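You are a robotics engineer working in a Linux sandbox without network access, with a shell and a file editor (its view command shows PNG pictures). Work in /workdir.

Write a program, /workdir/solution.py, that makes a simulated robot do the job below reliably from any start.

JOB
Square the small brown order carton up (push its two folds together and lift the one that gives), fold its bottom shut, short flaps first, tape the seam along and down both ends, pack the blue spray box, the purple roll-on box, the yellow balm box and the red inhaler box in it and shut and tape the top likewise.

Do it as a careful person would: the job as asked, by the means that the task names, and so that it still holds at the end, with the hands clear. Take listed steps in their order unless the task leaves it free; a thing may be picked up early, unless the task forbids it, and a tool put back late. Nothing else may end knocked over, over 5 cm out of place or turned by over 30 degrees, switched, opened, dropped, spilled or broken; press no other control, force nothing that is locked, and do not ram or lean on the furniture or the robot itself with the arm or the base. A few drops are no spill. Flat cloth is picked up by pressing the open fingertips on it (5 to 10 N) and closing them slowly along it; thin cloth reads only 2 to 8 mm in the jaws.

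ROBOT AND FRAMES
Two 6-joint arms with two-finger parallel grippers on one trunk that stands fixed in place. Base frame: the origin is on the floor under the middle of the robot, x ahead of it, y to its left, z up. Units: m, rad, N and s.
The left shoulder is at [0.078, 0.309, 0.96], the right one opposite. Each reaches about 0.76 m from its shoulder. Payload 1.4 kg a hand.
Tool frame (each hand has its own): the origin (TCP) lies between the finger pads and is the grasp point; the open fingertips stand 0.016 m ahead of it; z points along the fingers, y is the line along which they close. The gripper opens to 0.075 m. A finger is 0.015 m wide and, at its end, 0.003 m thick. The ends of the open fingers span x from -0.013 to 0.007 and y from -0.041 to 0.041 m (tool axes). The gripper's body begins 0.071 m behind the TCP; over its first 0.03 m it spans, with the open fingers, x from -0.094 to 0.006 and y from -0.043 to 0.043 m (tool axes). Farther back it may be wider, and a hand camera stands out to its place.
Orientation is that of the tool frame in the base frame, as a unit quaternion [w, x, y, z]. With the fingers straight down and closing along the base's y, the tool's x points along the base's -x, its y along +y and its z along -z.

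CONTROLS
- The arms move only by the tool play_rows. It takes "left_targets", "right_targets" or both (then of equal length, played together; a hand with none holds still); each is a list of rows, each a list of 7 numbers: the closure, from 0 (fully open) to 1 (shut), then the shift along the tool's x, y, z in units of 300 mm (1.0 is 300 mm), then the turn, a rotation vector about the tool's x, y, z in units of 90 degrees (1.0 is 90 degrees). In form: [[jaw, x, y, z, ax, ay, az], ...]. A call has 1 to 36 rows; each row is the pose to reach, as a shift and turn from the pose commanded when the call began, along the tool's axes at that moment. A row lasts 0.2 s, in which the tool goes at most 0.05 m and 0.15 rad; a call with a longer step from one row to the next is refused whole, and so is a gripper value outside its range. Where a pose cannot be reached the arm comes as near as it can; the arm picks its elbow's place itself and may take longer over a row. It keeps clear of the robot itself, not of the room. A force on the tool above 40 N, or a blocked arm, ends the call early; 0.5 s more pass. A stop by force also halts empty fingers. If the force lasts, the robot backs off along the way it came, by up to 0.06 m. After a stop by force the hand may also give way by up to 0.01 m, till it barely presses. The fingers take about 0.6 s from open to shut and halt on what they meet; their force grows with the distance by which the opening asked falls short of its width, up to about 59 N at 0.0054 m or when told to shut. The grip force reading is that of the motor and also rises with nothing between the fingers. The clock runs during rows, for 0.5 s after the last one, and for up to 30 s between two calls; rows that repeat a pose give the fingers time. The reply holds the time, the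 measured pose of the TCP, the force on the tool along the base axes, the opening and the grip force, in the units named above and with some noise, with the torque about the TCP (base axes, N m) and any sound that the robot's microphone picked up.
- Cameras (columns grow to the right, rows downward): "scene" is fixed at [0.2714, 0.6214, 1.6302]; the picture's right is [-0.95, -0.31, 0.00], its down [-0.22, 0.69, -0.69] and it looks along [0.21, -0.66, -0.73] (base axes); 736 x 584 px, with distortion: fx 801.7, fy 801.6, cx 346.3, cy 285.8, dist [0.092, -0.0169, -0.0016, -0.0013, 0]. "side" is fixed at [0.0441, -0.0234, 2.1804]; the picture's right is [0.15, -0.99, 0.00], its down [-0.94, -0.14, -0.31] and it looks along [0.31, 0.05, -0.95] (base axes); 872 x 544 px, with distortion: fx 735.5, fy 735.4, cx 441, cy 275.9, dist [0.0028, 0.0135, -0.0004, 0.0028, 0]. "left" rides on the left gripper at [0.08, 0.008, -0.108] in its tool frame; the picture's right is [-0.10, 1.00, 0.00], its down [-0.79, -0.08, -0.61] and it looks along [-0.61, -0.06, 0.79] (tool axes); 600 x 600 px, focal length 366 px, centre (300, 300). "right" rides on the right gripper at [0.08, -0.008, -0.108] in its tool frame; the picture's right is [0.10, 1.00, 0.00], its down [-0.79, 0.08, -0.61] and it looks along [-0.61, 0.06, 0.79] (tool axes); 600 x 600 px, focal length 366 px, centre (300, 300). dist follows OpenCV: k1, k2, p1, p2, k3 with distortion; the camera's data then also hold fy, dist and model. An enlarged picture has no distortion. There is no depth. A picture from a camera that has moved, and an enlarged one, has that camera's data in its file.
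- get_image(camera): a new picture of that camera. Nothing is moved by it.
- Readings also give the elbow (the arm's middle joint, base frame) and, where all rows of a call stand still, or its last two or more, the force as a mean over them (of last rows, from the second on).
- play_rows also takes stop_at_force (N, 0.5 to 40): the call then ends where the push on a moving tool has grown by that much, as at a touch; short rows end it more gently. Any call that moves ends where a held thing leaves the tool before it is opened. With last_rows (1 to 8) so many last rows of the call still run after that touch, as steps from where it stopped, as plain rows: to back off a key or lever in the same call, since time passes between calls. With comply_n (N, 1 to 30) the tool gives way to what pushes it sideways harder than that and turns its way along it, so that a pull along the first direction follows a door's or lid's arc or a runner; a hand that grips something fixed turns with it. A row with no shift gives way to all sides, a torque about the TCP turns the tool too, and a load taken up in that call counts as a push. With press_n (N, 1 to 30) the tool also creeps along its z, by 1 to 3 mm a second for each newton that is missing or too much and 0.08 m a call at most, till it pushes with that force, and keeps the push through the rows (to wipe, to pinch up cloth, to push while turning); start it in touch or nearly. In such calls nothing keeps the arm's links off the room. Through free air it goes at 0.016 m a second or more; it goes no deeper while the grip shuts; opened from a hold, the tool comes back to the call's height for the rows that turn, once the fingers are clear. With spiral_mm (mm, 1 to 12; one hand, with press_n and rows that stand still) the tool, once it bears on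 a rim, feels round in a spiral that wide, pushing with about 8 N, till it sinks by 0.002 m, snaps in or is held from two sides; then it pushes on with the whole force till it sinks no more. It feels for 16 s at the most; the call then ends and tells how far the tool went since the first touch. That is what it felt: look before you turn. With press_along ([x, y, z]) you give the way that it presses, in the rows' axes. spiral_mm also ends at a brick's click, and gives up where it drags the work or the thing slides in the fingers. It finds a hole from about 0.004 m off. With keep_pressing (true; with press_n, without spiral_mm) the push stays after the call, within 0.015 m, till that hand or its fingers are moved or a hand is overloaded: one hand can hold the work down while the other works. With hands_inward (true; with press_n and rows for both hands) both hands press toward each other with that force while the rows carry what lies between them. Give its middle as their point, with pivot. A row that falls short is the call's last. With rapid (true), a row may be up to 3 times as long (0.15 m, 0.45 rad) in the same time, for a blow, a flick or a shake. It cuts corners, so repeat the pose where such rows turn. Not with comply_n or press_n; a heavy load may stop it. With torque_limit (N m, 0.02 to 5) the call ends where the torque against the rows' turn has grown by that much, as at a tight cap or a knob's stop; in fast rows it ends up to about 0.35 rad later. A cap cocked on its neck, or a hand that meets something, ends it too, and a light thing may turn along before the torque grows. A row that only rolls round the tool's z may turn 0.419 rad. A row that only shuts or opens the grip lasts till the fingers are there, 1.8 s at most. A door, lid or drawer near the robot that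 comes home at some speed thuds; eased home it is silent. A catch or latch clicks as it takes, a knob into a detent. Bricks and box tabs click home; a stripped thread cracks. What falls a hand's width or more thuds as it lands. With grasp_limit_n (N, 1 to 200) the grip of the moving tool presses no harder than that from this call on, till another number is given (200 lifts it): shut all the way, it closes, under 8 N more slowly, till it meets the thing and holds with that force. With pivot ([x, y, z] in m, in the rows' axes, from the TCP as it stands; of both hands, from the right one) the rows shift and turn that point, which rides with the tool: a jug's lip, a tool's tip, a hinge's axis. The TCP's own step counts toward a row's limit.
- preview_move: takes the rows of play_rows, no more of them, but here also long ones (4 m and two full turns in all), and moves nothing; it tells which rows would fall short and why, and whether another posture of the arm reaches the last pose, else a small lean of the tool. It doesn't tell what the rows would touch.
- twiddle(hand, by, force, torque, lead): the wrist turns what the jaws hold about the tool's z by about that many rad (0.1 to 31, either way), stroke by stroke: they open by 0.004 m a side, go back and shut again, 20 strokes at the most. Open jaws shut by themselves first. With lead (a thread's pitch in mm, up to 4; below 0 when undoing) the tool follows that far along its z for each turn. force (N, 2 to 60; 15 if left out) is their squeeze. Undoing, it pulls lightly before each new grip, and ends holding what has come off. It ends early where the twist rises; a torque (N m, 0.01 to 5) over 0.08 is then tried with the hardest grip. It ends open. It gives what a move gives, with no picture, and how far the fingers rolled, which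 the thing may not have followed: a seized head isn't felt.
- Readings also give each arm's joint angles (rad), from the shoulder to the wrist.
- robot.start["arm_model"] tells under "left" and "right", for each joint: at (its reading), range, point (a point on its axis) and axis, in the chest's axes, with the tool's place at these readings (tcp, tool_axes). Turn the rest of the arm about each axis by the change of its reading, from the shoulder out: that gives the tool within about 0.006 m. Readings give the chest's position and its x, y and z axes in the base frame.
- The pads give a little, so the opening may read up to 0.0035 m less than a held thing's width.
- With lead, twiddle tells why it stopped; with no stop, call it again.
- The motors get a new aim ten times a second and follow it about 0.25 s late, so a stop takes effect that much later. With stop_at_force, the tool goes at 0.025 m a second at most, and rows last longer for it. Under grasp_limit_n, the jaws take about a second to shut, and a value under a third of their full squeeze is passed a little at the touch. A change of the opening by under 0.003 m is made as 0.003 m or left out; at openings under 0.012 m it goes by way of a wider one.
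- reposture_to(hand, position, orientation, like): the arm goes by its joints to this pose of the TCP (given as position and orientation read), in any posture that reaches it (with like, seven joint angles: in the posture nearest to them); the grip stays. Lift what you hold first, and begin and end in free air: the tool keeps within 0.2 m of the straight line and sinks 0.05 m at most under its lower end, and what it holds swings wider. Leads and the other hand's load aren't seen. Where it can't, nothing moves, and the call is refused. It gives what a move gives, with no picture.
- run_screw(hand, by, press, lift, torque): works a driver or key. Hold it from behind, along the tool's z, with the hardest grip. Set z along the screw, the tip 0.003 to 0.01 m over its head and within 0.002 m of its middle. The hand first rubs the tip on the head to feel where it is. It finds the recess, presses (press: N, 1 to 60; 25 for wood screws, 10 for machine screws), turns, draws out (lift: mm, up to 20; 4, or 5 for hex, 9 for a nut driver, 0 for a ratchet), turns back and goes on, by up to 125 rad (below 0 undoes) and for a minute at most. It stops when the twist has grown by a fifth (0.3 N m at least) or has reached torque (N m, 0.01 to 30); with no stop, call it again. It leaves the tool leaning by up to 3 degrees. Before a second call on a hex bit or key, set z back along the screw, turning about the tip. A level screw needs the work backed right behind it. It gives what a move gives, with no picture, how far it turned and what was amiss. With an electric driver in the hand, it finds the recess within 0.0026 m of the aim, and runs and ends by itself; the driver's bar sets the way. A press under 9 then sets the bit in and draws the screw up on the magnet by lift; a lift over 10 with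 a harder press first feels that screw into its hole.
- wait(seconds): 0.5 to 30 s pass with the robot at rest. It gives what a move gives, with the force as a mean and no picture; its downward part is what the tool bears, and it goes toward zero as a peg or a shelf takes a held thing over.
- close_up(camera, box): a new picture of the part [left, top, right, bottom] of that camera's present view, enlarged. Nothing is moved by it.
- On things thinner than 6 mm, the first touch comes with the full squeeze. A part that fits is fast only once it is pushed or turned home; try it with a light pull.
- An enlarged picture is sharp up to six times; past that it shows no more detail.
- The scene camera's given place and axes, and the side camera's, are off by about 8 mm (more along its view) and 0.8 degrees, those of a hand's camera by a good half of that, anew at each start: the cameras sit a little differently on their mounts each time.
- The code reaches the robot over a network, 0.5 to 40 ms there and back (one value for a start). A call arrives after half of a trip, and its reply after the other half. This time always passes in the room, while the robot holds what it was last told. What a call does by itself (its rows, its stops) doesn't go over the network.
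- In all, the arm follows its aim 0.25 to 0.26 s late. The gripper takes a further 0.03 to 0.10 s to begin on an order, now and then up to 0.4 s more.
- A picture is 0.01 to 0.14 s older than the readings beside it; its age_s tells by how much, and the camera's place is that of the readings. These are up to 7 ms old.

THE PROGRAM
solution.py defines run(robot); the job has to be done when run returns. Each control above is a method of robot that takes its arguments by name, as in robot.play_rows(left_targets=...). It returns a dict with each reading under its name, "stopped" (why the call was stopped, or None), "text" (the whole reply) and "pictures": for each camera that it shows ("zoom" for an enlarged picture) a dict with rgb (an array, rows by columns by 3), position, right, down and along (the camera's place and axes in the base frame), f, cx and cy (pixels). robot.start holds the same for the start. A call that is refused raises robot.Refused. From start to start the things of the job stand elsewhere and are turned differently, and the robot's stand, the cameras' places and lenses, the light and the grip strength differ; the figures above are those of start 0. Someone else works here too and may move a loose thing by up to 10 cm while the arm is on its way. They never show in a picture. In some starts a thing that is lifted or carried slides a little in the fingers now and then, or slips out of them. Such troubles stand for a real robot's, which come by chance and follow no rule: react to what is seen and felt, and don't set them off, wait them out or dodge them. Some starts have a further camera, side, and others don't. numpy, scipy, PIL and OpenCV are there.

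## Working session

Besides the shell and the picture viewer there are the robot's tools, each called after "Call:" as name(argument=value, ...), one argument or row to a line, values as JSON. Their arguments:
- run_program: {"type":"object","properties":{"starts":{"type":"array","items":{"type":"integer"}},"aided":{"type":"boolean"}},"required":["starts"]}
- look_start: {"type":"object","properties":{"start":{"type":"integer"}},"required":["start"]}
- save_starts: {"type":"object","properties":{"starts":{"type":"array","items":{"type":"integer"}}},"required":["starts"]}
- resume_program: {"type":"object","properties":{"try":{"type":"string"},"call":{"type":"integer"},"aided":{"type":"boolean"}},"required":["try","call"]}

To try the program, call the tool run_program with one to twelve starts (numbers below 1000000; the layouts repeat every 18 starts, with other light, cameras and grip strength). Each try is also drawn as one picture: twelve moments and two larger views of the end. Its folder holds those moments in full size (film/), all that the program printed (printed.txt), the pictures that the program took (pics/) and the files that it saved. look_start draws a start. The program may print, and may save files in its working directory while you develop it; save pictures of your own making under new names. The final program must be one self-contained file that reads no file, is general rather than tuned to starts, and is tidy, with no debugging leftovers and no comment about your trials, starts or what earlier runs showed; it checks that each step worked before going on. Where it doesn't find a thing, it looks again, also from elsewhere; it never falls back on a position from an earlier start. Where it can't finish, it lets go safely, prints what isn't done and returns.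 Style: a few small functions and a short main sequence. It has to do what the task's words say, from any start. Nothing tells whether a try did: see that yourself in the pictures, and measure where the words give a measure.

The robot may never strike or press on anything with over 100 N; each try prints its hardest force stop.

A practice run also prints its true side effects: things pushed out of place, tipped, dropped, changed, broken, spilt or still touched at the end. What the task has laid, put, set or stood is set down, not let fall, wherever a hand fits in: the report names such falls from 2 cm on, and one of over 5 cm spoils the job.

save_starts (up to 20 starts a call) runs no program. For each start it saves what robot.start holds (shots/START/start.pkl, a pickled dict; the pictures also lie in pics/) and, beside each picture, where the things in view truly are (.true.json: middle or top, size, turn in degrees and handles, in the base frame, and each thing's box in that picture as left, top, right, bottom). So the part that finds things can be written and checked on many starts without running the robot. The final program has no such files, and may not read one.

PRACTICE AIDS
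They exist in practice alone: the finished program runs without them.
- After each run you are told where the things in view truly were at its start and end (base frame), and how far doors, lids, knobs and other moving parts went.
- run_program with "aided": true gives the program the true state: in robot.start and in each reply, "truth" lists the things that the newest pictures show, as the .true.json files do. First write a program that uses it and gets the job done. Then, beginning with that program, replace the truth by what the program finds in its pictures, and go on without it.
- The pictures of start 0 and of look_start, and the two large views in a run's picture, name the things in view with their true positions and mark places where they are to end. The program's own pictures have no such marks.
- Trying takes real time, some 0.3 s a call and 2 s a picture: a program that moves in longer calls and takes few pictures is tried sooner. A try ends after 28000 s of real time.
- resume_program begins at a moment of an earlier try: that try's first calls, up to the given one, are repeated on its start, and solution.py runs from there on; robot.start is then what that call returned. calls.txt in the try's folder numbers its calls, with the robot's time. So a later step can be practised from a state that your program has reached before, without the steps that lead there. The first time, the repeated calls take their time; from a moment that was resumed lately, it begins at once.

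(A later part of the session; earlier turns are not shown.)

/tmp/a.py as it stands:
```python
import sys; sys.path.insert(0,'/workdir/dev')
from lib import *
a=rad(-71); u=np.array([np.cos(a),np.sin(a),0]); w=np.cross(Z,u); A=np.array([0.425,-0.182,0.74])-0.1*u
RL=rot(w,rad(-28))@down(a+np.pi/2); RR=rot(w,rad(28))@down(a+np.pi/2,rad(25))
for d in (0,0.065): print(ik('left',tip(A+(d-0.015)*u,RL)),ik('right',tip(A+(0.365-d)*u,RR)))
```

```bash
cd /workdir; cat src/p5*.py src/p6*.py
```

```text
# ---------------------------------------------------------------------------- sliding, clamping, carrying

TABLE_FRICTION = 0.27
TURN_RATE = {'carton': 200, 'box': 330}    # degrees that a flat thing follows for each metre that it slides


def table_spot(bot, x, y, heading):
    return spot_of(bot.table @ pose([x, y, 0], turn(Z, heading)))


def in_table(bot, spot):
    return spot_of(inverse(bot.table) @ on_table(spot))


def near_spot(a, b, distance, angle):
    return np.linalg.norm(a[:2] - b[:2]) < distance and abs(wrap(a[2] - b[2], 180)) < angle


def footing(bot, spots, size, ignore):
    """For a rectangle at each spot, the gap to other things and how far its middle is on the table."""
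    spots = np.asarray(spots)
    u, v = (np.linspace(-side / 2, side / 2, int(side / 0.02) + 2) for side in size[:2])
    rim = np.array([(a, b, 0.005, 1) for a in u for b in v if a in u[[0, -1]] or b in v[[0, len(v) // 2, -1]]])
    frames = hinge(2, np.radians(spots[..., 2]), spots * [1, 1, 0] + TABLE * Z)
    gap = gap_to_shape(rim @ frames.swapaxes(-1, -2) * [1, 1, 1, 0], others_than(bot, *ignore))
    middle = at(inverse(bot.table), frames[..., :3, 3])[..., :2] - [bot.table_size[0] / 2, 0]
    return gap, (bot.table_size / 2 - np.abs(middle)).min(-1)


def stroke(start, goal, via=None):
    """Spots along a way on the table, turning evenly with the distance."""
    corners = np.array([start[:2]] + ([] if via is None else [via]) + [goal[:2]])
    along = np.r_[0, np.cumsum(np.linalg.norm(np.diff(corners, axis=0), axis=1) + 1e-6)]
    return np.c_[corners, start[2] + wrap(goal[2] - start[2], 180) * along / along[-1]], along[-1]


def can_slide(bot, name, size, spots):
    """Whether the way keeps off other things and on the table, or gets no worse than it begins."""
    fine = np.concatenate([np.linspace(a, b, 7) for a, b in zip(spots, spots[1:])])
    gap, inside = footing(bot, fine, size, (name,))
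    return gap.min() > min(gap[0] - 0.002, 0.006) and inside.min() > min(inside[0] - 0.002, 0.045)


def free_ways(bot, name, size, goal):
    """Ways to slide a thing to goal, with a detour where it has to turn much; the best come first."""
    start = bot.places[name]
    needed = abs(wrap(goal[2] - start[2], 180)) / TURN_RATE['carton' if name == 'carton' else 'box']
    vias = [(start + goal)[:2] / 2 + r * way(a)[:2] for r in (0.03, 0.05, 0.07, 0.1) for a in range(0, 360, 30)]
    ways = sorted((stroke(start, goal, via) for via in [None] + vias), key=lambda w: max(w[1], 3 * needed - 2 * w[1]))
    return (spots for spots, _ in ways[:40 if name == 'carton' else 12] if can_slide(bot, name, size, spots))


def slide_grip(arm, name, size, spots):
    """The best way to press open fingertips on a flat thing all along spots, in its top's frame."""
    if name == 'carton':
        points, swings = [np.array([x, y, 0]) for x in (0, -0.07, 0.07) for y in (0, -0.04)], range(0, 360, 30)
    else:
        points, swings = [0 * X, 0.02 * X, -0.02 * X], [a + b for a in (0, 180) for b in (0, 20, -20, 40, -40, 55, -55)]
    choices = list(itertools.product(points, swings, (0, 12, -12, 24, -24, 36, -36, -48)))
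    grips = np.array([tip_at(point, facing(swing, 90 - lean)) for point, swing, lean in choices])
    tops = np.array([on_table(spot, size[2]) for spot in spots])
    scores = arm.rate(tops @ grips[:, None], ignore=(name, 'table'), opening=0.07,
                      touch=joined([bot_table(arm), block_on_table(spots[0], size)]))
    best = (scores - [0.02 * np.linalg.norm(point) + 5e-5 * abs(lean) for point, _, lean in choices]).argmax()
    return grips[best] if scores[best] > 0.006 else None


def bot_table(arm):
    return arm.bot.obstacles['table']


def slide(arm, name, size, spots, grip, force=11):
    """Drags a flat thing through spots with the fingertips, which are above the first."""
    poses = [on_table(spot, size[2]) @ grip for spot in spots]
    arm.move(shifted(poses[0], 0.008 * Z))
    arm.settle()
    arm.press(-force * Z, poses[0], step=0.004)
    for a, b, T in zip(spots, spots[1:], poses[1:]):
        arm.press(-force * Z + TABLE_FRICTION * force * unit(np.r_[(b - a)[:2], 1e-9]))
        arm.move(T, step=0.012, angle=4)
    arm.press(0 * Z)
    arm.move(arm.raised(poses[-1], 0.03), arm.raised(poses[-1], 0.09))
    del arm.bot.obstacles[name]


def hover(arm, T, opening, height=0.09):
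    """Brings a hand above T, and the other one out of its way."""
    other = arm.bot.left if arm.side > 0 else arm.bot.right
    rest(other)
    arm.travel(arm.raised(T, height), opening)


def track_flat_carton(bot, *arms):
    spot = bot.places['carton']
    middle = np.r_[spot[:2], TABLE]
    views = [bot.look(arm) for arm in arms] + bot.look_fixed(middle, 0.3)
    fit = Fit(lying_carton, spot, [0.02, 0.02, 8], views, ('brown',), 0.03, others_than(bot, 'carton'))
    if fit.quality < 0.55 or fit.support < 80 or (fit.doubt > [0.002, 0.002, 1]).any():
        views.append(look_at(bot.right, middle, distances=(0.3, 0.45), slopes=(50, 85)))
        fit.x = find_flat_carton(views, (0.001, 0.003))
    put_flat_carton(bot, fit.x)


def slide_carton(bot, goal, distance, angle):
    """Brings the flat carton near a spot, stroke by stroke."""
    arm = bot.right
    for _ in range(8):
        start = bot.places['carton']
        if near_spot(start, goal, distance, angle):
            return
        grips = ((spots, slide_grip(arm, 'carton', FLAT_CARTON, spots))
                 for spots in free_ways(bot, 'carton', FLAT_CARTON, goal))
        spots, grip = next((found for found in grips if found[1] is not None), (None, None))
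        check(grip is not None, 'there is no way to slide the carton')
        hover(arm, on_table(start, FLAT_CARTON[2]) @ grip, 0.07, 0.15)
        track_flat_carton(bot, arm)
        if near_spot(bot.places['carton'], start, 0.01, 3):
            hover(arm, on_table(start, FLAT_CARTON[2]) @ grip, 0.07, 0.06)
            slide(arm, 'carton', FLAT_CARTON, spots, grip)
            put_flat_carton(bot, spots[-1])
            arm.move(arm.raised(arm.goal, 0.08))
            track_flat_carton(bot, arm)
    check(near_spot(bot.places['carton'], goal, 2 * distance, 2 * angle), 'the carton does not follow the hand')


def shift_carton_aside(bot):
    """Makes room in the middle of the table by sliding the carton toward the tape gun."""
    spots = np.array([table_spot(bot, 0.105, y, -90) for y in np.arange(-0.25, 0.1, 0.005)])
    gap, _ = footing(bot, spots, FLAT_CARTON, ('carton',) + BOXES)
    slide_carton(bot, spots[(gap > 0.02).argmax()], 0.015, 5)


class Clamp:
    """Both hands' shut fingertips on the two ends of a thing's x axis, which rolls between them.

    frames are the thing's poses along the way and rolls how far it has rolled at each.
    """

    def __init__(self, bot, name, contact, frames, rolls, size):
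        self.bot, self.frames, self.paths, self.signs, self.score = bot, np.array(frames), {}, {}, 1
        toward_left = np.sign(frames[0][:3, 0] @ (bot.left.shoulder - bot.right.shoulder))
        for arm in bot.arms:
            sign = self.signs[arm] = -arm.side * toward_left
            tools, costs = clamp_tools(sign, tuple(contact), tuple(rolls))
            options = self.frames @ tools
            scores = arm.rate(options, ignore=(name,), opening=0, touch=blocks((frames[0], size)))
            best = (np.minimum(scores, 0.012) - costs - (scores < 0.004)).argmax()
            self.paths[arm], self.score = options[best], min(self.score, min(scores[best], 0.012) - costs[best] / 2)
            if scores[best] < 0.004:
                self.score = -1
                return

    def outside(self, index, distance):
        return {arm: shifted(path[index], distance * self.signs[arm] * self.frames[index][:3, 0])
                for arm, path in self.paths.items()}

    def hover(self, height):
        for arm, T in self.outside(0, 0.012).items():
            arm.travel(arm.raised(T, height), 0)

    def squeeze(self, index, force, lift=0, **how):
        self.bot.move({arm: [path[index]] for arm, path in self.paths.items()}, **how, pushes={
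            arm: (lift / 2 * Z - force * sign * self.frames[index][:3, 0], TIP) for arm, sign in self.signs.items()})

    def play(self, force, weight, height):
        self.bot.move({arm: [T] for arm, T in self.outside(0, 0.012).items()}, step=0.015)
        self.bot.settle(*self.paths)
        self.squeeze(0, force, step=0.003)
        for index in range(1, len(self.frames)):
            self.squeeze(index, force, weight * (index < len(self.frames) - 1), step=0.008, angle=4)
            self.bot.settle(*self.paths, ignore=[self.frames[index][:3, 0]], rounds=2, tolerance=0.003)
        self.squeeze(-1, 0, step=0.003)
        self.bot.move({arm: [T, arm.raised(T, height)] for arm, T in self.outside(-1, 0.014).items()}, step=0.015)


@functools.cache
def clamp_tools(sign, contact, rolls):
    """Ways to hold a tool against one end, in the thing's frames, and what speaks against each."""
    choices = [choice for choice in itertools.product((1, 0.7, 0.4), (30, 42, 55), range(-75, 46, 15), range(-135, 136, 45))
               if choice[1] > 50 - abs(choice[3]) / 3]
    point = np.array(contact) * [sign, 1, 1]
    tools = [[tip_at(point, turn(X, start + (follow - 1) * roll) @ facing(90 + 90 * sign, 90 - lean, spin))
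              for roll in rolls] for follow, lean, start, spin in choices]
    return np.array(tools), np.array([0.008 * (1 - follow) + 1e-4 * abs(lean - 42) for follow, lean, _, _ in choices])


def stood_up(spots):
    """Where flat boxes come to stand when they are rolled to their right."""
    return spots + (BOX[1] + BOX[2]) / 2 * way(spots[..., 2] - 90)


def room_to_stand(bot, colour, spots):
    gap, inside = footing(bot, stood_up(spots), BOX, (colour,))
    return (gap > 0.006) & (inside > 0.04)


def tumbling(bot, colour, spot):
    """The better of the two ways to stand a flat box on a long side: the clamp and where it ends."""
    found, size, rolls = [], box_size(True), (0, 30, 60, 90)
    spots = np.array([spot, spot + [0, 0, 180]])
    for spot in spots[room_to_stand(bot, colour, spots)]:
        start = on_table(spot, size[2] / 2)
        frames = [turned(start, start[:3, 0], roll, at(start, -size / 2 * [0, 1, 1])) for roll in rolls]
        found.append((Clamp(bot, colour, (size[0] / 2 + 0.003, 0.028, -0.002), frames, rolls, size), stood_up(spot)))
    return max(found, key=lambda way_up: way_up[0].score, default=(None, None))


def tumble(bot, colour):
    start = bot.places[colour]
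    tumbling(bot, colour, start)[0].hover(0.1)
    track_box(bot, colour, *bot.arms)
    if not (bot.flat[colour] and near_spot(bot.places[colour], start, 0.01, 6)):
        return
    clamp, end = tumbling(bot, colour, bot.places[colour])
    check(clamp and clamp.score > 0, 'the %s box cannot be stood up where it is' % colour)
    clamp.hover(0.06)
    clamp.play(6.5, 1.2, 0.06)
    put_box(bot, colour, end, False)
    track_box(bot, colour, *bot.arms)


def slide_box(bot, arm, colour, spots, grip):
    size = box_size(True)
    hover(arm, on_table(spots[0], size[2]) @ grip, 0.07)
    track_box(bot, colour, arm)
    if bot.flat[colour] and near_spot(bot.places[colour], spots[0], 0.006, 5):
        hover(arm, on_table(spots[0], size[2]) @ grip, 0.07, 0.06)
        slide(arm, colour, size, spots, grip)
        put_box(bot, colour, spots[-1], True)
        track_box(bot, colour, arm)


def slide_to_tumble(bot, colour, wanted):
    """A short slide to where a flat box can be stood up well, as the details for slide_box."""
    start, size = bot.places[colour], box_size(True)
    goals = np.array([table_spot(bot, x, y, 0)[:2].tolist() + [heading] for x in np.arange(0.05, 0.3, 0.02)
                      for y in np.arange(-0.1, 0.32, 0.02) for heading in range(30, 151, 15)])
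    length = np.maximum(np.linalg.norm((goals - start)[:, :2], axis=1), np.abs(wrap(goals[:, 2] - start[2], 180)) / TURN_RATE['box'])
    goals = goals[np.argsort(0.4 * length + np.linalg.norm(goals[:, :2] - [0.38, -0.02], axis=1) + np.abs(goals[:, 2] - 90) / 500)]
    gap, _ = footing(bot, goals, size + [0.04, 0, 0], (colour,))
    goals = goals[(gap > 0.006) & np.any([room_to_stand(bot, colour, goals + [0, 0, flip]) for flip in (0, 180)], 0)]
    ways = (next(free_ways(bot, colour, size, goal), None) for goal in goals[:150])
    for spots in itertools.islice((spots for spots in ways if spots is not None), 12):
        clamp, _ = tumbling(bot, colour, spots[-1])
        for arm in bot.arms if clamp and clamp.score > wanted else ():
            grip = slide_grip(arm, colour, size, spots)
            if grip is not None:
                return arm, colour, spots, grip


def slide_apart(bot, colour):
    """A slide that takes a flat box farther from its neighbours, as the details for slide_box."""
    start, size = bot.places[colour], box_size(True)
    goals = np.array([start + length * way(heading) for length in (0.03, 0.06, 0.1) for heading in range(0, 360, 20)])
    gap, _ = footing(bot, np.r_[goals, [start]], size, (colour,))
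    for k in np.argsort(-gap):
        spots = stroke(start, goals[k % len(goals)])[0]
        for arm in bot.arms if gap[k] > gap[-1] + 0.012 and can_slide(bot, colour, size, spots) else ():
            grip = slide_grip(arm, colour, size, spots)
            if grip is not None:
                return arm, colour, spots, grip


def box_grips(choices, depth):
    return np.array([tip_at([offset * np.cos(np.radians(flip)), 0, BOX[2] - depth], facing(flip, 90 - lean))
                     for flip, offset, lean in choices])


def carry_grip(arm, colour, *spots):
    """The best grip on a standing box that serves at all spots: its score, pose and opening."""
    choices = list(itertools.product((0, 180), (0, -0.02, 0.02), (0, 10, -10, 20, 30, 40, 48)))
    grips, found = box_grips(choices, 0.03), []
    options = np.array([on_table(spot, lift) for spot in spots for lift in (0, 0.04)]) @ grips[:, None]
    costs = np.array([0.05 * abs(offset) + 4e-5 * abs(lean) for _, offset, lean in choices])
    for opening in (0.06, 0.048):
        scores = np.minimum(arm.rate(options, ignore=(colour,), opening=opening), 0.008)
        best = (scores - costs - (scores < 0.001)).argmax()
        found.append((scores[best], grips[best], opening))
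    return max(found, key=lambda grip: grip[0] + grip[2] / 4)


def pick_box(bot, arm, colour, grip, opening, lift):
    """Grips and lifts a standing box; false if it is not where it was."""
    start = bot.places[colour]
    hover(arm, on_table(start) @ grip, opening)
    track_box(bot, colour, arm)
    if bot.flat[colour] or not near_spot(bot.places[colour], start, 0.01, 6):
        return False
    T = on_table(np.r_[bot.places[colour][:2], start[2] + wrap(bot.places[colour][2] - start[2], 180)]) @ grip
    arm.travel(arm.raised(T, 0.045), ignore=(colour,))
    arm.settle()
    arm.move(T, step=0.008)
    arm.settle(rounds=1)
    arm.set_jaws(0, grasp_limit_n=30)
    arm.opening = 0
    check(abs(arm.reading('opening') - 0.034) < 0.005, 'the %s box was not gripped' % colour)
    del bot.obstacles[colour]
    cells = np.array(list(itertools.product((-0.05, -0.017, 0.017, 0.05), [0], (0.018, 0.041, 0.064))))
    arm.cargo = np.c_[at(inverse(grip), cells), np.full(len(cells), 0.02)]
    arm.weight = (1.2 * Z, at(inverse(grip), BOX[2] / 2 * Z))
    arm.move(arm.raised(T, 0.03), arm.raised(T, lift), step=0.015)
    return True


def let_go(arm, opening):
    arm.weight, arm.cargo = (0 * Z, TIP), arm.cargo[:0]
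    arm.move()
    arm.set_jaws(opening)


def carry_box(bot, arm, colour, goal, grip, opening):
    if not pick_box(bot, arm, colour, grip, opening, 0.1):
        return
    T = on_table(goal) @ grip
    arm.travel(arm.raised(T, 0.1))
    arm.move(arm.raised(T, 0.03), shifted(T, 0.01 * Z), step=0.015)
    arm.settle()
    arm.move(shifted(T, -0.002 * Z), step=0.003)
    let_go(arm, opening)
    put_box(bot, colour, goal, False)
    arm.move(arm.raised(T, 0.04), arm.raised(T, 0.09), step=0.015)
    track_box(bot, colour, arm)


def carry_to_any(bot, arm, colour, goals, then=None, margin=0.025):
    """The first goal to which the arm can carry a box, and from which then could take it."""
    start = bot.places[colour]
    if carry_grip(arm, colour, start)[0] < 0.001:
        return None
    gap, inside = footing(bot, goals, BOX, (colour,))
    for spot in np.array(goals)[(gap > margin) & (inside > 0.05)][:40]:
        if then is None or carry_grip(then, colour, spot)[0] > 0.007:
            for goal in (spot, spot + [0, 0, 180]):
                score, grip, opening = carry_grip(arm, colour, start, goal)
                if score > 0.001:
                    return arm, colour, goal, grip, opening


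def store_depth(bot):
    """How far in on the table the boxes wait to be packed."""
    return np.clip(at(inverse(bot.table), bot.right.shoulder)[0] + 0.58, 0.345, 0.415)


def stored(bot, colour):
    x, y, _ = in_table(bot, bot.places[colour])
    return not bot.flat[colour] and x > store_depth(bot) - 0.03 and y < 0.03


def next_box_move(bot, colours):
    """What to do next to get one of these boxes standing at the back of the table."""
    store = [table_spot(bot, store_depth(bot) + x, y, 0) for x in (0, 0.025) for y in np.arange(-0.24, 0.01, 0.01)]
    middle = [table_spot(bot, x, y, heading) for x in np.arange(0.08, 0.26, 0.03)
              for y in np.arange(-0.1, 0.4, 0.03) for heading in (0, 30, -30)]
    middle.sort(key=lambda spot: np.linalg.norm(spot[:2] - [0.37, -0.02]))
    colours = sorted(colours, key=lambda colour: bot.places[colour][1])
    standing, flat = [c for c in colours if not bot.flat[c]], [c for c in colours if bot.flat[c]]
    for colour in standing:
        yield carry_box, carry_to_any(bot, bot.right, colour, store, margin=0.03)
    for colour in standing:
        yield carry_box, carry_to_any(bot, bot.left, colour, middle, bot.right)
    for wanted in (0.007, 0.002):
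        for colour in flat:
            clamp, _ = tumbling(bot, colour, bot.places[colour])
            yield tumble, clamp and clamp.score > wanted - 0.002 and (colour,)
        for colour in flat:
            yield slide_box, slide_to_tumble(bot, colour, wanted)
    for colour in flat[::-1]:
        yield slide_box, slide_apart(bot, colour)


def store_boxes(bot):
    """Stands all boxes up at the back of the table, out of the carton's way."""
    for _ in range(30):
        colours = [colour for colour in BOXES if not stored(bot, colour)]
        if not colours:
            return
        action, details = next((move for move in next_box_move(bot, colours) if move[1]), (None, None))
        check(action, 'there is no way to move the boxes')
        action(bot, *details)
    raise Trouble('the boxes could not be stood aside')


# ---------------------------------------------------------------------------- squaring the carton

def free_spot_near(bot, ideal, size, inside, gap=0.012):
    """The spot nearest to ideal where the carton is that far on the table and off other things."""
    shifts = np.array(sorted(itertools.product(np.arange(-0.15, 0.151, 0.005), repeat=2), key=np.linalg.norm))
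    spots = ideal + np.c_[shifts, np.zeros(len(shifts))]
    gaps, insides = footing(bot, spots, size, ('carton',))
    return spots[np.minimum(np.minimum(gaps - gap, insides - inside), 0).argmax()]


def bring_carton_back(bot):
    slide_carton(bot, free_spot_near(bot, [0.385, -0.21, -105], FLAT_CARTON, 0.115), 0.012, 5)
    bot.fold = 2


def front_wall(bot):
    """The frame on the table under the middle of the wall that the carton lies on."""
    return on_table(bot.places['carton']) @ pose(-WIDE / 2 * way(bot.fold)[0] * X)


def lying_spot(front, fold):
    return spot_of(front @ pose(WIDE / 2 * way(fold)[0] * X))


def put_lying_carton(bot, spot, fold):
    bot.places['carton'], bot.fold, bot.obstacles['carton'] = spot, fold, lying_carton(spot, fold)


def track_lying_carton(bot, *arms):
    """Finds where the carton lies on its front wall, and how far it is open."""
    front, fits = front_wall(bot), []
    middle = at(front, 0.05 * Z)
    views = [bot.look(arm) for arm in arms] + bot.look_fixed(middle, 0.28)
    for wider in (False, True):
        if wider:
            views.append(look_at(bot.right, middle, distances=(0.33, 0.45), slopes=(35, 80)))
        for fold in (5, 30, 55, 80, 105) if wider else (bot.fold,):
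            fits.append(Fit(lambda x: lying_carton(x[:3], x[3]), np.r_[lying_spot(front, fold), fold], [0.02, 0.02, 8, 15],
                            views, ('brown',), 0.05 if wider else 0.03, others_than(bot, 'carton')))
        fit = max(fits, key=lambda fit: fit.support)
        if fit.quality > 0.55 and fit.support > 80 and (fit.doubt < [0.002, 0.002, 1, 2]).all():
            return put_lying_carton(bot, fit.x[:3], fit.x[3])
    raise Trouble('the lying carton is not clearly seen')


def right_fold(fold):
    """Where the right fold is in the front wall's frame."""
    return LONG / 2 * X + CARD * Z + WIDE * way(fold)[[0, 2, 1]]


def fold_tool(arm, front, points, leans, spins, offset=TIP, opening=0, touch=()):
    """Poses that bring the fingertips to points, leaning away from the carton."""
    choices = list(itertools.product(leans, spins, (0, 12, 22, 32) if arm.side > 0 else (12, 22)))
    options = [[front @ tip_at(point, turn(Z, spin) @ turn(Y, lean) @ facing(90, 90 - tilt), offset) for point in points]
               for lean, spin, tilt in choices]
    costs = [1e-4 * (abs(lean - leans[0]) + abs(spin) + tilt) for lean, spin, tilt in choices]
    return arm.choose(options, costs, ignore=('carton', 'table'), opening=opening,
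                      touch=joined([arm.bot.obstacles['table'], *touch]))


def feel_table(arm, T, outward):
    """Brings the fingertips down on the table a little outward of T; gives T at the height felt."""
    beside = shifted(T, 0.015 * outward)
    arm.travel(arm.raised(shifted(beside, 0.01 * outward), 0.035), 0)
    arm.move(shifted(beside, 0.012 * Z))
    arm.settle()
    arm.press(-3 * Z, shifted(beside, -0.002 * Z), step=0.003)
    return shifted(T, (arm.place - T)[2, 3] * Z)


def back_left_fold(bot):
    """The left fingertips become a stop for the left fold."""
    front = front_wall(bot)
    leaning = lying_carton(lying_spot(front, 103), 103)
    stop = fold_tool(bot.left, front, [-LONG / 2 * X], (-52, -47), (15, -15, 30, -30), touch=[leaning])[0]
    stop = feel_table(bot.left, stop, -front[:3, 0])
    bot.left.press(-2 * Z, shifted(stop, -0.006 * front[:3, 0]), step=0.003)
    return stop


def push_folds(bot, height):
    """Pushes the folds together and lifts the right one, whose fingertip starts at height."""
    (left, right), front, folds = bot.arms, front_wall(bot), (2, 10, 20, 30, 45, 60)
    u, lifts = front[:3, 0], fold_tool(right, front, [right_fold(fold) for fold in folds], (30, 22), (15, -15, 30, -30))
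    stop = back_left_fold(bot)
    level = feel_table(right, shifted(lifts[0], -right_fold(2)[2] * Z), u)
    lifts = {fold: shifted(T, ((level - lifts[0])[2, 3] + height) * Z) for fold, T in zip(folds, lifts)}
    right.press(0 * Z, shifted(lifts[2], 0.015 * u), shifted(lifts[2], 0.008 * u), step=0.003)
    right.settle(tolerance=0.0007)

    def push(fold, force):
        bot.move({left: [stop], right: [lifts[fold]]}, step=0.005, angle=3, pushes={
            left: (force * u - 3 * Z, TIP), right: (-force * (u + np.tan(np.radians(0.55 * (fold - 2))) * Z), TIP)})

    for fold, force in ((2, 3), (2, 8), (2, 13), (2, 18), (10, 19), (20, 17), (30, 13)):
        push(fold, force)
    gives = np.linalg.norm(at(right.place, TIP) - at(left.place, TIP)) < LONG + WIDE - 0.002
    for fold, force in ((45, 9), (60, 7), (45, 3)) if gives else ((20, 13), (10, 13), (2, 8)):
        push(fold, force)
    away = {left: shifted(stop, -0.04 * u + 0.003 * Z), right: shifted(right.goal, 0.06 * u)}
    bot.move({arm: [T, arm.raised(T, 0.06)] for arm, T in away.items()}, step=0.012,
             pushes={arm: (0 * Z, TIP) for arm in bot.arms})
    put_lying_carton(bot, lying_spot(front, 25 if gives else 2), 25 if gives else 2)


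def overfold(bot, seconds):
    """Takes the walls far past square and holds them there, since their creases spring back.

    The right fingers straddle the right fold. Past square they press it down, and the left
    hand gets out of the way.
    """
    (left, right), front, opening = bot.arms, front_wall(bot), 0.02
    folds = [bot.fold] + [fold for fold in (40, 55, 70, 85) if fold > bot.fold + 5] + [100, 112, 124, 135]
    points = [right_fold(fold) - 0.018 * X + (CARD + np.interp(fold, (60, 90), (0.004, 0))) * Z for fold in folds]
    upper_tip = TIP + opening / 2 * Y
    path = fold_tool(right, front, points, (30, 38, 22), (0, 15, -15), upper_tip, opening)
    u, stop = front[:3, 0], back_left_fold(bot)
    right.travel(shifted(path[0], 0.02 * u + 0.03 * Z), opening)
    right.move(shifted(path[0], 0.01 * u + 0.002 * Z), step=0.008)
    right.settle()
    for fold, T in zip(folds, path):
        inward, down = np.interp(fold, (85, 100, 112), (4, 3, 2)), np.interp(fold, (70, 100, 112, 135), (0, 9, 8, 2))
        backing = (stop, inward * u - 3 * Z) if fold < 105 else (shifted(stop, -0.002 * (fold - 85) * u + 0.006 * Z), 0 * Z)
        bot.move({left: [backing[0]], right: [T]}, step=0.006,
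                 pushes={left: (backing[1], TIP), right: (-inward * u - down * Z, upper_tip)})
    left.move(left.raised(shifted(left.goal, -0.04 * u), 0.08))
    for _ in range(seconds // 10):
        bot.wait(10)
    right.press(0 * Z, *path[-2:-5:-1], point=upper_tip, step=0.01)
    right.move(right.raised(shifted(path[-4], 0.05 * u), 0.04), step=0.012)
    put_lying_carton(bot, lying_spot(front, 85), 85)


def square_carton(bot):
    heights, times = [0.008, 0.0095, 0.007, 0.011], [20, 40, 80, 120, 120]
    while bot.fold < 87 and heights and times:
        if bot.fold < 10:
            push_folds(bot, heights.pop(0))
        else:
            overfold(bot, times.pop(0))
        bot.wait(2)
        track_lying_carton(bot, *bot.arms)
    check(82 < bot.fold < 98, 'the carton does not stay square')
```

```bash
cd /workdir; cat src/p9*.py src/harness.py; cat tools/build.py; cat dev/lay.py | head -60; ls dev x
```

```text
# ---------------------------------------------------------------------------- the job

STEPS = [('get its bearings', calibrate), ('find the things', survey), ('slide the carton aside', shift_carton_aside),
         ('stand the boxes aside', store_boxes), ('bring the carton back', bring_carton_back),
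         ('square the carton', square_carton)]


def run(robot):
    bot = Bot(robot)
    for name, step in STEPS:
        step(bot)


# ======================= development harness =======================
import pickle, time, traceback, sys, os
np.set_printoptions(precision=3, suppress=True, linewidth=200)
TR, NOW, SEEN = {}, {}, []
class Spy:
    def __init__(s, robot, n=0): s.r, s.n, s.start, s.Refused = robot, n, robot.start, robot.Refused; s.note(robot.start)
    def note(s, r):
        if r.get('truth'):
            NOW.clear(); NOW.update({t['name'].replace('small brown order ', '').replace('carton ', ''): t for t in r['truth']}); TR.update(NOW)
    def __getattr__(s, name):
        def f(**kw):
            r = getattr(s.r, name)(**kw); s.n += 1; s.note(r)
            extra = [l[:150] for l in r['text'].split('\n') if name in ('play_rows', 'wait') and not l.startswith(('t:', 'left_', 'right_', 'chest', 'stops so far', 'left joints allow', 'right joints allow', 'truth', 'heard: rip'))]
            if extra: print('   NOTE', s.n, extra)
            return r
        return f
def lite(v):
    v = pickle.loads(pickle.dumps(vars(v))); v['masks'] = {}; v['rgb'] = v['rgb'].clip(0, 255).round().astype(np.uint8); return v
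def unlite(d):
    v = View.__new__(View); vars(v).update(d); v.rgb = v.rgb.astype(np.float32); return v
def dump(bot, name, quiet=False, **kw):
    d = {k: v for k, v in vars(bot).items() if k not in ('robot', 'readings', 'arms', 'left', 'right', 'fixed')}
    pickle.dump(dict(bot=d, arms=[{k: v for k, v in vars(a).items() if k != 'bot'} for a in bot.arms], fixed={k: lite(v) for k, v in bot.fixed.items()}, n=bot.robot.n, tr=TR, kw=kw,
                     readings={k: v for k, v in bot.readings.items() if k not in ('pictures', 'truth')}), open(f'st_{name}.pkl', 'wb'))
    if not quiet: print('== state', name, 'call', bot.robot.n, 't=%.0f' % bot.readings['t'])
def restore(robot, path):
    d = pickle.load(open(path, 'rb')); bot = Bot.__new__(Bot); vars(bot).update(d['bot']); TR.update(d['tr']); bot.robot = Spy(robot, d['n']) if robot else None; bot.readings = d['readings']
    bot.arms = bot.left, bot.right = Arm.__new__(Arm), Arm.__new__(Arm)
    for a, s in zip(bot.arms, d['arms']): vars(a).update(s); a.bot = bot
    bot.fixed = {k: unlite(v) for k, v in d['fixed'].items()}; bot.kw = d['kw']
    return bot
def overlay(view, shape, place=None, col=(255, 0, 0), im=None):
    im = view.rgb[..., ::-1].clip(0, 255).astype(np.uint8).copy() if im is None else im
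    for p in outline(shape, view, view.place if place is None else place, None, 0.004)[2]: cv2.circle(im, (int(round(p[0])), int(round(p[1]))), 1, col, -1)
    return im
def flaps():
    c = NOW.get('carton', {})
    return 'T %s yaw %s tilt %s ' % (c.get('centre'), c.get('yaw'), c.get('tilt')) + ' '.join('%s%.0f' % (''.join(w[0] for w in k.split()), v['now']) for k, v in sorted(NOW.items()) if 'now' in v and abs(v['now']) > 2.5 and k != 'back wall')
def show(bot, tag='', arms=None):
    print(bot.robot.n, tag, ' | '.join('%s e%s%s F%s op%.1f' % (a.name[0], (d[:3] * 1000).round(0), np.degrees(d[3:]).round(0), a.reading('contact_force').round(0), a.reading('opening') * 1000) for a in arms or bot.arms for d in [difference(a.goal, a.place)]).replace('. ', ' ').replace('.]', ']').replace('  ', ' '))
def snap(bot, tag, target, radius=0.18, save=True):
    views = bot.look_fixed(np.asarray(target), radius); show(bot, tag); print('     ', flaps())
    if save:
        for v in views: cv2.imwrite(f'my_{bot.robot.n:04d}_{tag}_{v.camera}.jpg', v.rgb[..., ::-1].clip(0, 255).astype(np.uint8))
_view = Bot.view
def _logged(self, *a):
    v = _view(self, *a); SEEN.append(v); v.n = self.robot.n; v.truth = dict(NOW); del SEEN[:-40]; return v
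Bot.view = _logged
def keep_views(name, count):
    pickle.dump([lite(v) for v in SEEN[-count:]], open(f'views_{name}.pkl', 'wb'))
AFTER = {}
def run(robot):
    first = 0
    if FROM: bot = restore(robot, '/workdir/runs/%s/st_%s.pkl' % FROM); first = int(FROM[1]) if FROM[1].isdigit() else len(STEPS)
    else: bot = Bot(Spy(robot))
    try:
        for k, (name, step) in list(enumerate(STEPS))[first:TO]:
            t = time.time(); (attempt(bot, step) if 'attempt' in globals() else step(bot)); print('done', k, name, 'real %.0fs' % (time.time() - t))
            if step.__name__ in AFTER: AFTER[step.__name__](bot)
            dump(bot, str(k + 1))
        if 'extra' in globals(): extra(bot)
    except Exception:
        print('FAILED at call', bot.robot.n, [f'{f.name}:{f.lineno}' for f in traceback.extract_tb(sys.exc_info()[2])][1:], repr(sys.exc_info()[1])[:300]); keep_views('fail', 10); dump(bot, 'fail')
def _cal(bot):
    k = TR.get('carton')
    if k: print('  carton err', (bot.places['carton'] - np.r_[(np.array(k['centre']) + 0.075 * way(k['yaw']))[:2], k['yaw']]) * [1000, 1000, 1])
    print('  fixed', list(bot.fixed), 'offs', *[np.degrees(a.offsets).round(1) for a in bot.arms])
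def truth_errors(bot):
    for name, t in TR.items():
        key = 'gun' if name == 'red tape gun' else name.split()[0]
        if key in bot.places and ('box' in name or key in ('gun', 'leaflet')):
            e = bot.places[key] - np.r_[t['centre'][:2], t['yaw']]; print('  %s[%.0f %.0f %.0f]' % (key, e[0] * 1000, e[1] * 1000, wrap(e[2], 90)), '' if key not in bot.flat or bot.flat[key] == (t['centre'][2] < 0.77) else 'WRONG-FLAT', end='')
    print()
def _sur(bot):
    keep_views('survey', 6); print('  table', spot_of(bot.table), bot.table_size); truth_errors(bot)
AFTER.update(calibrate=_cal, survey=_sur)

def logged(name):
    f = globals()[name]
    def g(bot, *a, **k):
        t = time.time(); r = f(bot, *a, **k); c = next((x for x in a if isinstance(x, str)), None)
        print(' ', bot.robot.n, name, *[x.name for x in a if isinstance(x, Arm)], c, c and bot.places[c], c and 'flat' * bot.flat[c], '%.0fs' % (time.time() - t)); dump(bot, 'c%d' % bot.robot.n, quiet=True); return r
    globals()[name] = g
for _n in ('carry_box', 'slide_box', 'tumble'): logged(_n)
AFTER.update(shift_carton_aside=_cal, store_boxes=truth_errors)

def after(name, f):
    g = globals()[name]
    def h(*a, **k):
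        r = g(*a, **k); f(*a, **k); return r
    h.__name__ = name; globals()[name] = h
def _ly(bot, *a):
    k = NOW.get('carton') or TR.get('carton'); w = NOW.get('left wall') or NOW.get('right wall') or {}
    if k: print('  %d lying: fold %.1f (true %s) err' % (bot.robot.n, bot.fold, w.get('now')), ((spot_of(front_wall(bot)) - np.r_[k['centre'][:2], k['yaw']]) * [1000, 1000, 1]).round(0), 'at', bot.places['carton'])
after('track_lying_carton', _ly)
"""build.py final | build.py [from=RUN:STATE] [to=N] [x=extra.py]  -> solution.py (and dev/m.py for import)"""
import sys,glob,pickle
a=dict(s.split('=') for s in sys.argv[1:] if '=' in s)
src=''.join(open(f).read() for f in sorted(glob.glob('/workdir/src/p*.py')))
FROM=None
if 'from' in a:
    r,st=a['from'].split(':'); r=sorted(glob.glob(f'/workdir/runs/{r}*'))[0].split('/')[-1]; FROM=(r,st)
    print('resume',r,'call',pickle.load(open(f'/workdir/runs/{r}/st_{st}.pkl','rb'))['n'])
dev=src+open('/workdir/src/harness.py').read()+f"FROM={FROM!r}\nTO={a.get('to')}\n"+(open('/workdir/'+a['x']).read() if 'x' in a else '')
open('/workdir/dev/m.py','w').write(dev)
open('/workdir/solution.py','w').write(src if 'final' in sys.argv else dev)
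from fit import *; import json,glob,pickle
OFF={0:(0,-.05),1:(0,-.1),2:(-.1,-.05),7:(-.1,-.05),3:(-.1,0),5:(-.1,0),4:(0,0),6:(0,0),10:(0,0),15:(0,0),9:(-.1,-.15),11:(-.05,-.1),12:(-.05,-.1),13:(0,-.15),14:(-.05,-.05),16:(-.05,-.05),17:(-.05,-.05)}
def truth(n):
    t=truth0(n)
    if 'carton' not in t:
        v=np.array(t['back wall']['centre'])-t['back bottom flap']['centre']; u=unit(np.cross(v*[1,1,0],Z)); t['carton']=dict(centre=np.array(t['back wall']['centre'])-0.15*u,yaw=np.degrees(np.arctan2(u[1],u[0])))
    return t
def truth0(n):
    return {t['name'].replace('small brown order ','').replace('carton ',''):t for f in glob.glob(f'/workdir/shots/{n}/pics/*.true.json') for t in (lambda d:d if isinstance(d,list) else d['things'])(json.load(open(f)))}
def rect(c,yaw,a,b): return np.array(c)[:2]+np.array([[a,b],[-a,b],[-a,-b],[a,-b]])/2@rot(Z,rad(yaw))[:2,:2].T
if __name__=='__main__':
  ims=[]
  for n in range(18):
    t=truth(n); im=np.full((330,480,3),255,np.uint8); px=lambda P:np.round(np.c_[(0.5-np.asarray(P)[:,1])*370,(0.9-np.asarray(P)[:,0])*370]).astype(np.int32)
    if n in OFF: o=np.array(OFF[n]); cv2.fillPoly(im,[px(np.array([[.325,-.62],[.84,-.62],[.84,.345],[.325,.345]])+o)],(200,230,200)); cv2.fillPoly(im,[px(np.array([[.642,-.09],[.835,-.09],[.835,.33],[.642,.33]])+o)],(180,180,180)); cv2.fillPoly(im,[px(rect(np.array([.549,-.521])+o,10,.307,.125))],(0,100,255))
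    else: print({k:(v['centre'],v['yaw']) for k,v in t.items() if k in('leaflet','red tape gun','brown gift tray')})
    for g in np.arange(-0.7,0.9,0.1): cv2.polylines(im,[px([[g,-1],[g,1]]),px([[-1,g],[1,g]])],0,(150,150,150) if abs(g)<0.01 or abs(g-.4)<.01 else (225,225,225))
    k=t['carton']; c=np.array(k['centre'])+0.075*rot(Z,rad(k['yaw']))@X; cv2.fillPoly(im,[px(rect(c,k['yaw'],.35,.256))],(110,160,200))
    for name,col in (('blue spray box',(255,80,0)),('purple roll-on box',(160,0,130)),('yellow balm box',(0,210,230)),('red inhaler box',(0,0,230))):
        if name in t: b=t[name]; cv2.fillPoly(im,[px(rect(b['centre'],b['yaw'],.128,.082 if b['centre'][2]<.77 else .035))],col)
    cv2.fillPoly(im,[px(rect([0.05,0],0,.24,.8))],(90,90,90))
    for y in (.3,-.3): cv2.circle(im,tuple(px([[.06,y]])[0]),int(.5*370),(255,150,150))
    cv2.putText(im,str(n),(5,25),0,0.9,(0,0,0),2); ims.append(im)
  cv2.imwrite('/workdir/v/a.png',np.vstack([np.hstack((ims+[im*0]*2)[i:i+4]) for i in range(0,20,4)]))
dev:
__pycache__
c2.py
c3.py
c4.py
cal1.py
col.npy
col.py
d1.py
d2.py
d3.py
fit.py
fitcol.py
gun.py
k1.py
kin.py
lay.py
lib.py
m.py
map1.py
mock.py
ops.py
s1.py
s2.py
solid.py
sph.py
t2.py
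t3.py
t4.py
t5.py
t6.py
t7.py
t_lay.py
t_reach1.py
v1.py
v2.py
vis.py

x:
a.py
b.py
```

```bash
cd /workdir; cat dev/c3.py; echo ------; cat dev/v2.py; echo -----; cat x/a.py; echo ----; cat x/b.py; ls runs/068_start3 | head; cat tools/dry.py
```

```text
from fit import *; from col import frames; import pickle,sys
np.set_printoptions(precision=2,suppress=True,linewidth=200)
def grav(h,q):
    # rough gravity torque per joint
    def U(q):
        T,P=fk(h,q,True); return 9.81*(1.0*(P[0]+P[1])[2]/2+1.0*(P[1][2]+P[2][2])/2+0.45*(P[2]+P[3])[2]/2+0.75*(T@[-0.04,0,-0.1,1])[2])
    return np.array([(U(q+1e-4*e)-U(q))/1e-4 for e in np.eye(6)])
runs=['058_start3','058_start4']; D=[]
for i,r in enumerate(runs):
    for o in pickle.load(open(f'/workdir/runs/{r}/P.pkl','rb')):
        o['i']=i; o['a']=2*i+(o['h']=='right'); o['g']=grav(o['h'],o['q']); o['W']=np.linalg.cholesky(np.linalg.inv(o['cov']*0.3**2+np.diag([0.0004**2]*3+[0.001**2]*3))).T
        o['F']=fk(o['h'],o['q']); o['J']=jac(o['h'],o['q']); D.append(o)
print('fk vs read',np.abs([np.r_[(o['F'][:3,3]-o['at'][:3,3])*1000,np.degrees(rv(o['F'][:3,:3]@o['at'][:3,:3].T))] for o in D]).max(0))
def sk(v): return np.cross(np.eye(3),v)
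def solve(feats,verbose=True):
    cols={}; rows=[]
    for o in D:
        p=o['T0'][:3,3]; y=np.r_[o['T'][:3,3]-p,rv(o['T'][:3,:3]@o['T0'][:3,:3].T)]; J=o['J'].copy(); J[:3]+=np.cross(J[3:].T,p-o['F'][:3,3]).T; R=o['at'][:3,:3]; f={}
        for j in range(6):
            f[('off',o['a'],j)]=J[:,j]*0.03
            if 'flex' in feats: f[('flex',0,j)]=-J[:,j]*o['g'][j]*0.01
            if 'flexa' in feats: f[('flexa',o['a'],j)]=-J[:,j]*o['g'][j]*0.01
            if 'play' in feats: f[('play',0,j)]=-J[:,j]*np.tanh(o['g'][j]/0.1)*0.01
            if 'dir' in feats: f[('dir',0,j)]=-J[:,j]*np.sign(o['q'][j]-o['q0'][j])*0.01
            if 'gain' in feats: f[('gain',o['a'],j)]=J[:,j]*(o['q'][j]-[0,0.3,1.5,1,1.57,0][j])*0.01
            if 'sin' in feats: f[('sin',o['a'],j)]=J[:,j]*np.sin(o['q'][j])*0.01; f[('cos',o['a'],j)]=J[:,j]*np.cos(o['q'][j])*0.01
        for j in range(3):
            f[('camp',o['a'],j)]=np.r_[R[:,j],0,0,0]*0.003; f[('camr',o['a'],j)]=np.r_[0,0,0,R[:,j]]*0.006
            if 'base' in feats: f[('basep',o['a'],j)]=np.r_[np.eye(3)[j],0,0,0]*0.003; f[('baser',o['a'],j)]=np.r_[np.cross(np.eye(3)[j],p-[0.06,0.3*(1-2*(o['a']%2)),0.96]),np.eye(3)[j]]*0.01
        f[('obj',o['i'],0)]=np.r_[X,0,0,0]*0.0005; f[('obj',o['i'],1)]=np.r_[Y,0,0,0]*0.0005; f[('obj',o['i'],2)]=np.r_[np.cross(Z,p-[0.44,-0.17,0]),Z]*0.004; f[('tab',0,0)]=np.r_[Z,0,0,0]*0.001
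        for k in f: cols.setdefault(k,len(cols))
        rows.append((f,y,o['W']))
    A=np.zeros((len(D),6,len(cols)))
    for a,(f,y,W) in zip(A,rows):
        for k,v in f.items(): a[:,cols[k]]=v
    Yv=np.array([r[1] for r in rows]); W=np.array([r[2] for r in rows]); w=np.ones(len(D))
    for _ in range(6):
        B=(W@A*w[:,None,None]).reshape(-1,len(cols)); x=np.linalg.solve(B.T@B+np.eye(len(cols)),B.T@(np.einsum('nij,nj->ni',W,Yv)*w[:,None]).ravel()); e=Yv-A@x; chi=np.linalg.norm(np.einsum('nij,nj->ni',W,e),axis=1)/6**.5; w=1/np.sqrt(1+(chi/2)**2)
    et=np.array([v[:3]+np.cross(v[3:],o['at'][:3,3]-o['T0'][:3,3]) for v,o in zip(e,D)])
    print(feats,'chi med %.2f'%np.median(chi),'tcp rms',np.sqrt((et**2).mean(0))*1000,'rot',np.degrees(np.sqrt((e[:,3:]**2).mean(0))))
    if verbose:
        sc=dict(off=np.degrees(.03),flex=10,flexa=10,play=np.degrees(.01),dir=np.degrees(.01),gain=1,camp=3,camr=np.degrees(.006),basep=3,baser=np.degrees(.01),obj=1,tab=1,sin=.573,cos=.573)
        for n,a in sorted({k[:2] for k in cols}): print('   ',n,a,np.array([x[cols[(n,a,j)]] for j in range(6) if (n,a,j) in cols])*sc[n])
    return e
if __name__=='__main__':
    for f in ((),('flex',),('play',),('dir',),('gain',),('base',),('sin',),('flex','play','dir'),('flexa',),('flex','play','dir','gain'),('flex','play','dir','base')): solve(f,False)
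    solve(('flex','play','dir'))
------
import sys; sys.path.insert(0,'/workdir/dev')
from m import *
for r in sys.argv[1:]:
    bot=restore(None,f'/workdir/runs/{r}/st_1.pkl'); print(r)
    for a in bot.arms: print('  ',a.name,'foot',(at(a.foot,a.shoulder)-a.shoulder)*1000,np.degrees(rotation_vector(a.foot)).round(2),'mount',difference(a.lens,a.mount)[:3]*1000,np.degrees(difference(a.lens,a.mount)[3:]).round(2))
    import lay; n=int(r.split('start')[1]); t=lay.truth(n%18)
    sh=[box_shape(np.r_[b['centre'][:2],b['yaw']],b['centre'][2]<0.77) for k,b in t.items() if k.endswith('box') and k.split()[0] in BOXES]
    cols=[k.split()[0] for k,b in t.items() if k.endswith('box') and k.split()[0] in BOXES]
    k=t['carton']; sh.append(lying_carton(np.r_[(np.array(k['centre'])+0.075*way(k['yaw']))[:2],k['yaw']])); cols.append('brown')
    try: views=[unlite(d) for d in pickle.load(open(f'/workdir/runs/{r}/views_survey.pkl','rb'))]
    except: views=[unlite(d) for d in pickle.load(open(f'/workdir/runs/{r}/views_fail.pkl','rb'))][-6:]
    for v in views:
        row=''
        for i,(s,c) in enumerate(zip(sh,cols)):
            f=Fit(lambda x:moved(s,pose([x[0],x[1],0])),[0,0],[0.02,0.02],[v],(c,'white') if c!='brown' else (c,),0.018,joined(sh[:i]+sh[i+1:]),slack=(1e-5,1e-5))
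            row+=' %s[%3.0f %3.0f q%.1f]'%(c[0],*(f.x*1000),f.quality) if f.support>20 and f.doubt.max()<0.003 else ' '*16
        print('   %-6s'%v.camera,v.place[:3,3].round(2),row)
-----
import json
def extra(bot):
    sys.path.insert(0,'/workdir/dev'); import lay
    k=TR['carton']; n=min(range(18),key=lambda n:np.linalg.norm(np.array(lay.truth(n)['carton']['centre'])-k['centre'])+abs(lay.truth(n)['carton']['yaw']-k['yaw'])); t=lay.truth(n); print('layout',n)
    bot.table=on_table([0.325+lay.OFF[n][0],-0.165+lay.OFF[n][1],0]); lf=table_spot(bot,0.413,0.285,0)
    bot.obstacles={'table':blocks((bot.table@pose([0.26,0,-0.01]),(0.53,2.5,0.2))),'leaflet':leaflet_shape(lf),'wall':blocks((bot.table@pose(0.62*X),(0.2,2.5,2)))}
    D=[]
    def rec(arm,tag):
        p=bot.robot.get_image(camera=arm.name)['pictures'][arm.name]
        D.append(dict(arm=arm.name,tag=tag,pic={k:v for k,v in p.items() if k!='rgb'},jpg=cv2.imencode('.png',p['rgb'])[1],q=np.delete(arm.reading('joint angles'),2),lead=arm.lead.copy(),place=arm.place@arm.mount,op=float(arm.reading('opening')),F=arm.reading('contact_force'),balls=np.concatenate([a.balls(a.joints) for a in bot.arms])))
    boxes=np.mean([b['centre'] for k,b in t.items() if k.endswith('box') and k.split()[0] in BOXES],0)*[1,1,0]+TABLE*Z; c=np.r_[bot.places['carton'][:2],TABLE]; gun=on_table(table_spot(bot,0.224,-0.33,0))[:3,3]
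    for arm in bot.arms:
        for op in (0,0.04,0.075): arm.set_jaws(op); bot.wait(0.7); rec(arm,'jaws')
        for tg,cnt in ((c,14),(boxes,14 if arm.side<0 else 6),((c+gun)/2,0 if arm.side<0 else 7)):
            ps=viewpoints(arm,tg,(0.2,0.45),(25,88),0.025)
            for q in varied(ps,arm.aim,cnt) if cnt and len(ps) else ():
                try: arm.travel(arm.tool(q)); rec(arm,'v')
                except Trouble as e: print(e)
        rest(arm)
    pickle.dump(dict(D=D,layout=n,lens={a.name:a.lens for a in bot.arms},fixed=[lite(v) for v in bot.look_fixed()]),open('D.pkl','wb')); print(len(D))
----
def boxinfo(c):
    t=next((v for k,v in NOW.items() if k.startswith(c)),None); return t and (t['centre'],t['yaw'],t.get('tilt'))
def extra(bot):
    c='yellow'; bot.readings=bot.robot.start
    vs=bot.look_fixed(np.r_[bot.places[c][:2],0.77],0.1)
    print(boxinfo(c),*[(a.name[0],(at(a.place,TIP)*1000).round(0),a.reading('contact_force')) for a in bot.arms])
    for v in vs+[bot.look(a) for a in bot.arms]: cv2.imwrite(f'my_{v.camera}.jpg', v.rgb[..., ::-1].clip(0,255).astype(np.uint8))
D.pkl
calls.txt
film
film.png
pics
printed.txt
solution.py
st_1.pkl
"""dry.py START [V=1]: perfect kinematics, no physics; fits return their guess"""
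import sys,pickle,os,io,contextlib,json,glob; sys.path.insert(0,'/workdir/dev')
import m; from m import *
class Mock:
    class Refused(Exception): pass
    def __init__(s,n):
        s.start=pickle.load(open(f'/workdir/shots/{n}/start.pkl','rb')); s.t=0; s.calls=0; s.worst={}; s.bot=None; s.limit=0
        s.ideal=Bot(s); s.T={a:a.command for a in s.ideal.arms}; s.op={a:0.075 for a in s.T}
        if m.FROM:
            b=restore(None,'/workdir/runs/%s/st_%s.pkl'%m.FROM); s.T={a:c.command for a,c in zip(s.ideal.arms,b.arms)}
    def read(s):
        r=dict(t=s.t,stopped=None,text='t: 0'); s.calls+=1
        for a,c in zip(s.ideal.arms,s.bot.arms):
            q=c.aim-c.offsets+BACKLASH*c.lead/FRICTION; x,y,z,w=Rotation.from_matrix(s.T[a][:3,:3]).as_quat(); h=a.name
            r.update({h+'_position':s.T[a][:3,3],h+'_orientation':[w,x,y,z],h+'_joint angles':np.insert(q,2,0),h+'_contact_force':[0,0,0],h+'_opening':s.op[a] or (0.034 if s.limit==30 else 0.021 if s.limit==200 else 0.004),h+'_gripper_force':0})
        return r
    def play_rows(s,**kw):
        n=0; s.limit=kw.get('grasp_limit_n',s.limit)
        for a in s.ideal.arms:
            T0=s.T[a]
            for r in kw.get(a.name+'_targets',[]):
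                T=T0@pose(np.array(r[1:4])*0.3,rotation(np.array(r[4:7])*np.pi/2)); assert steps_between(s.T[a],T,0.05,8.59)<=1; assert 0<=r[0]<=1; s.T[a]=T; s.op[a]=0.075*(1-r[0]); n=len(kw[a.name+'_targets'])
        L,R=s.bot.arms; B=[c.balls(c.aim) for c in (L,R)]
        for key,v in (('arms',gap_to_balls(*B)),('trunkL',gap_to_shape(B[0],TRUNK)),('trunkR',gap_to_shape(B[1],TRUNK)),('roomL',L.solve(L.goal)[1]),('roomR',R.solve(R.goal)[1])):
            if v<s.worst.get(key,(9,))[0]: s.worst[key]=(round(float(v),3),[f.name+':%d'%f.lineno for f in traceback.extract_stack() if f.filename.endswith('m.py') and f.name not in('send','move','f','travel','move_by','press','run','settle','set_jaws','attempt')][-1:])
        s.t+=0.2*n+0.5; return s.read()
    def get_image(s,camera): return {'pictures':{camera:s.start['pictures'][camera]},'text':'','stopped':None}
    def close_up(s,camera,box): return {'pictures':{'zoom':s.start['pictures'].get(camera,s.start['pictures']['scene'])},'text':'','stopped':None}
    def wait(s,seconds): s.t+=seconds; return s.read()
class FakeFit:
    def __init__(s,model,guess,spread,views,colours,reach=0.02,others=None,**kw):
        model(np.array(guess,float)); s.x=np.array(guess,float); s.places=[v.place for v in views]; s.covariance=np.eye(len(guess)+6*len(views))*1e-6; s.doubt=np.zeros(len(guess)); s.support=200; s.quality=0.9; s.pixel=[0.001]*len(views); s.views=views; s.model=model
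def from_truth(n):
    import lay; t=lay.truth(n)
    def survey(bot):
        bot.table=on_table([0.325+lay.OFF[n][0],-0.165+lay.OFF[n][1],0]) if n in lay.OFF else on_table([0.183,-0.135,-45]); bot.table_size=size=np.array([0.52,0.985])
        bot.places['leaflet']=table_spot(bot,0.413,0.285,0); bot.places['gun']=table_spot(bot,0.224,-0.356,10)
        bot.obstacles={'table':blocks((bot.table@pose([0.26,0,-0.1]),(0.53,2.5,0.2))),'leaflet':joined([leaflet_shape(bot.places['leaflet']),block_on_table(bot.places['leaflet'],LEAFLET[:2]+(0.02,))]),'wall':blocks((bot.table@pose(0.62*X),(0.2,2.5,2))),'gun':gun_bulk(on_table(bot.places['gun'],GUN_LEVEL))}
        k=t['carton']; put_flat_carton(bot,np.r_[(np.array(k['centre'])+0.075*way(k['yaw']))[:2],k['yaw']])
        for name,b in t.items():
            if name.endswith('box') and name.split()[0] in BOXES: put_box(bot,name.split()[0],np.r_[b['centre'][:2],b['yaw']],b['centre'][2]<0.77)
        rest(*bot.arms)
    m.STEPS[:2]=[('-',lambda b:None),('-',survey)]; m.AFTER.clear()
if __name__=='__main__':
    if not m.FROM: from_truth(int(sys.argv[1]))
    mock=Mock(int(sys.argv[1])); d='/tmp/mock/'+sys.argv[1]; os.makedirs(d,exist_ok=True); os.chdir(d); m.Fit=FakeFit
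    send=Bot.send
    def s2(self,*a,**k): mock.bot=self; return send(self,*a,**k)
    Bot.send=s2
    if os.environ.get('LAX'): m.check=lambda c,w: c or print('CHECK',w)
    out=io.StringIO()
    with contextlib.redirect_stdout(out): m.run(mock)
    o=out.getvalue(); print(o if os.environ.get('V') else o[o.index('FAILED'):] if 'FAILED' in o else '\n'.join(l for l in o.split('\n') if l.startswith('CHECK')))
    print('t=%.0f calls=%d'%(mock.t,mock.calls),mock.worst)
```

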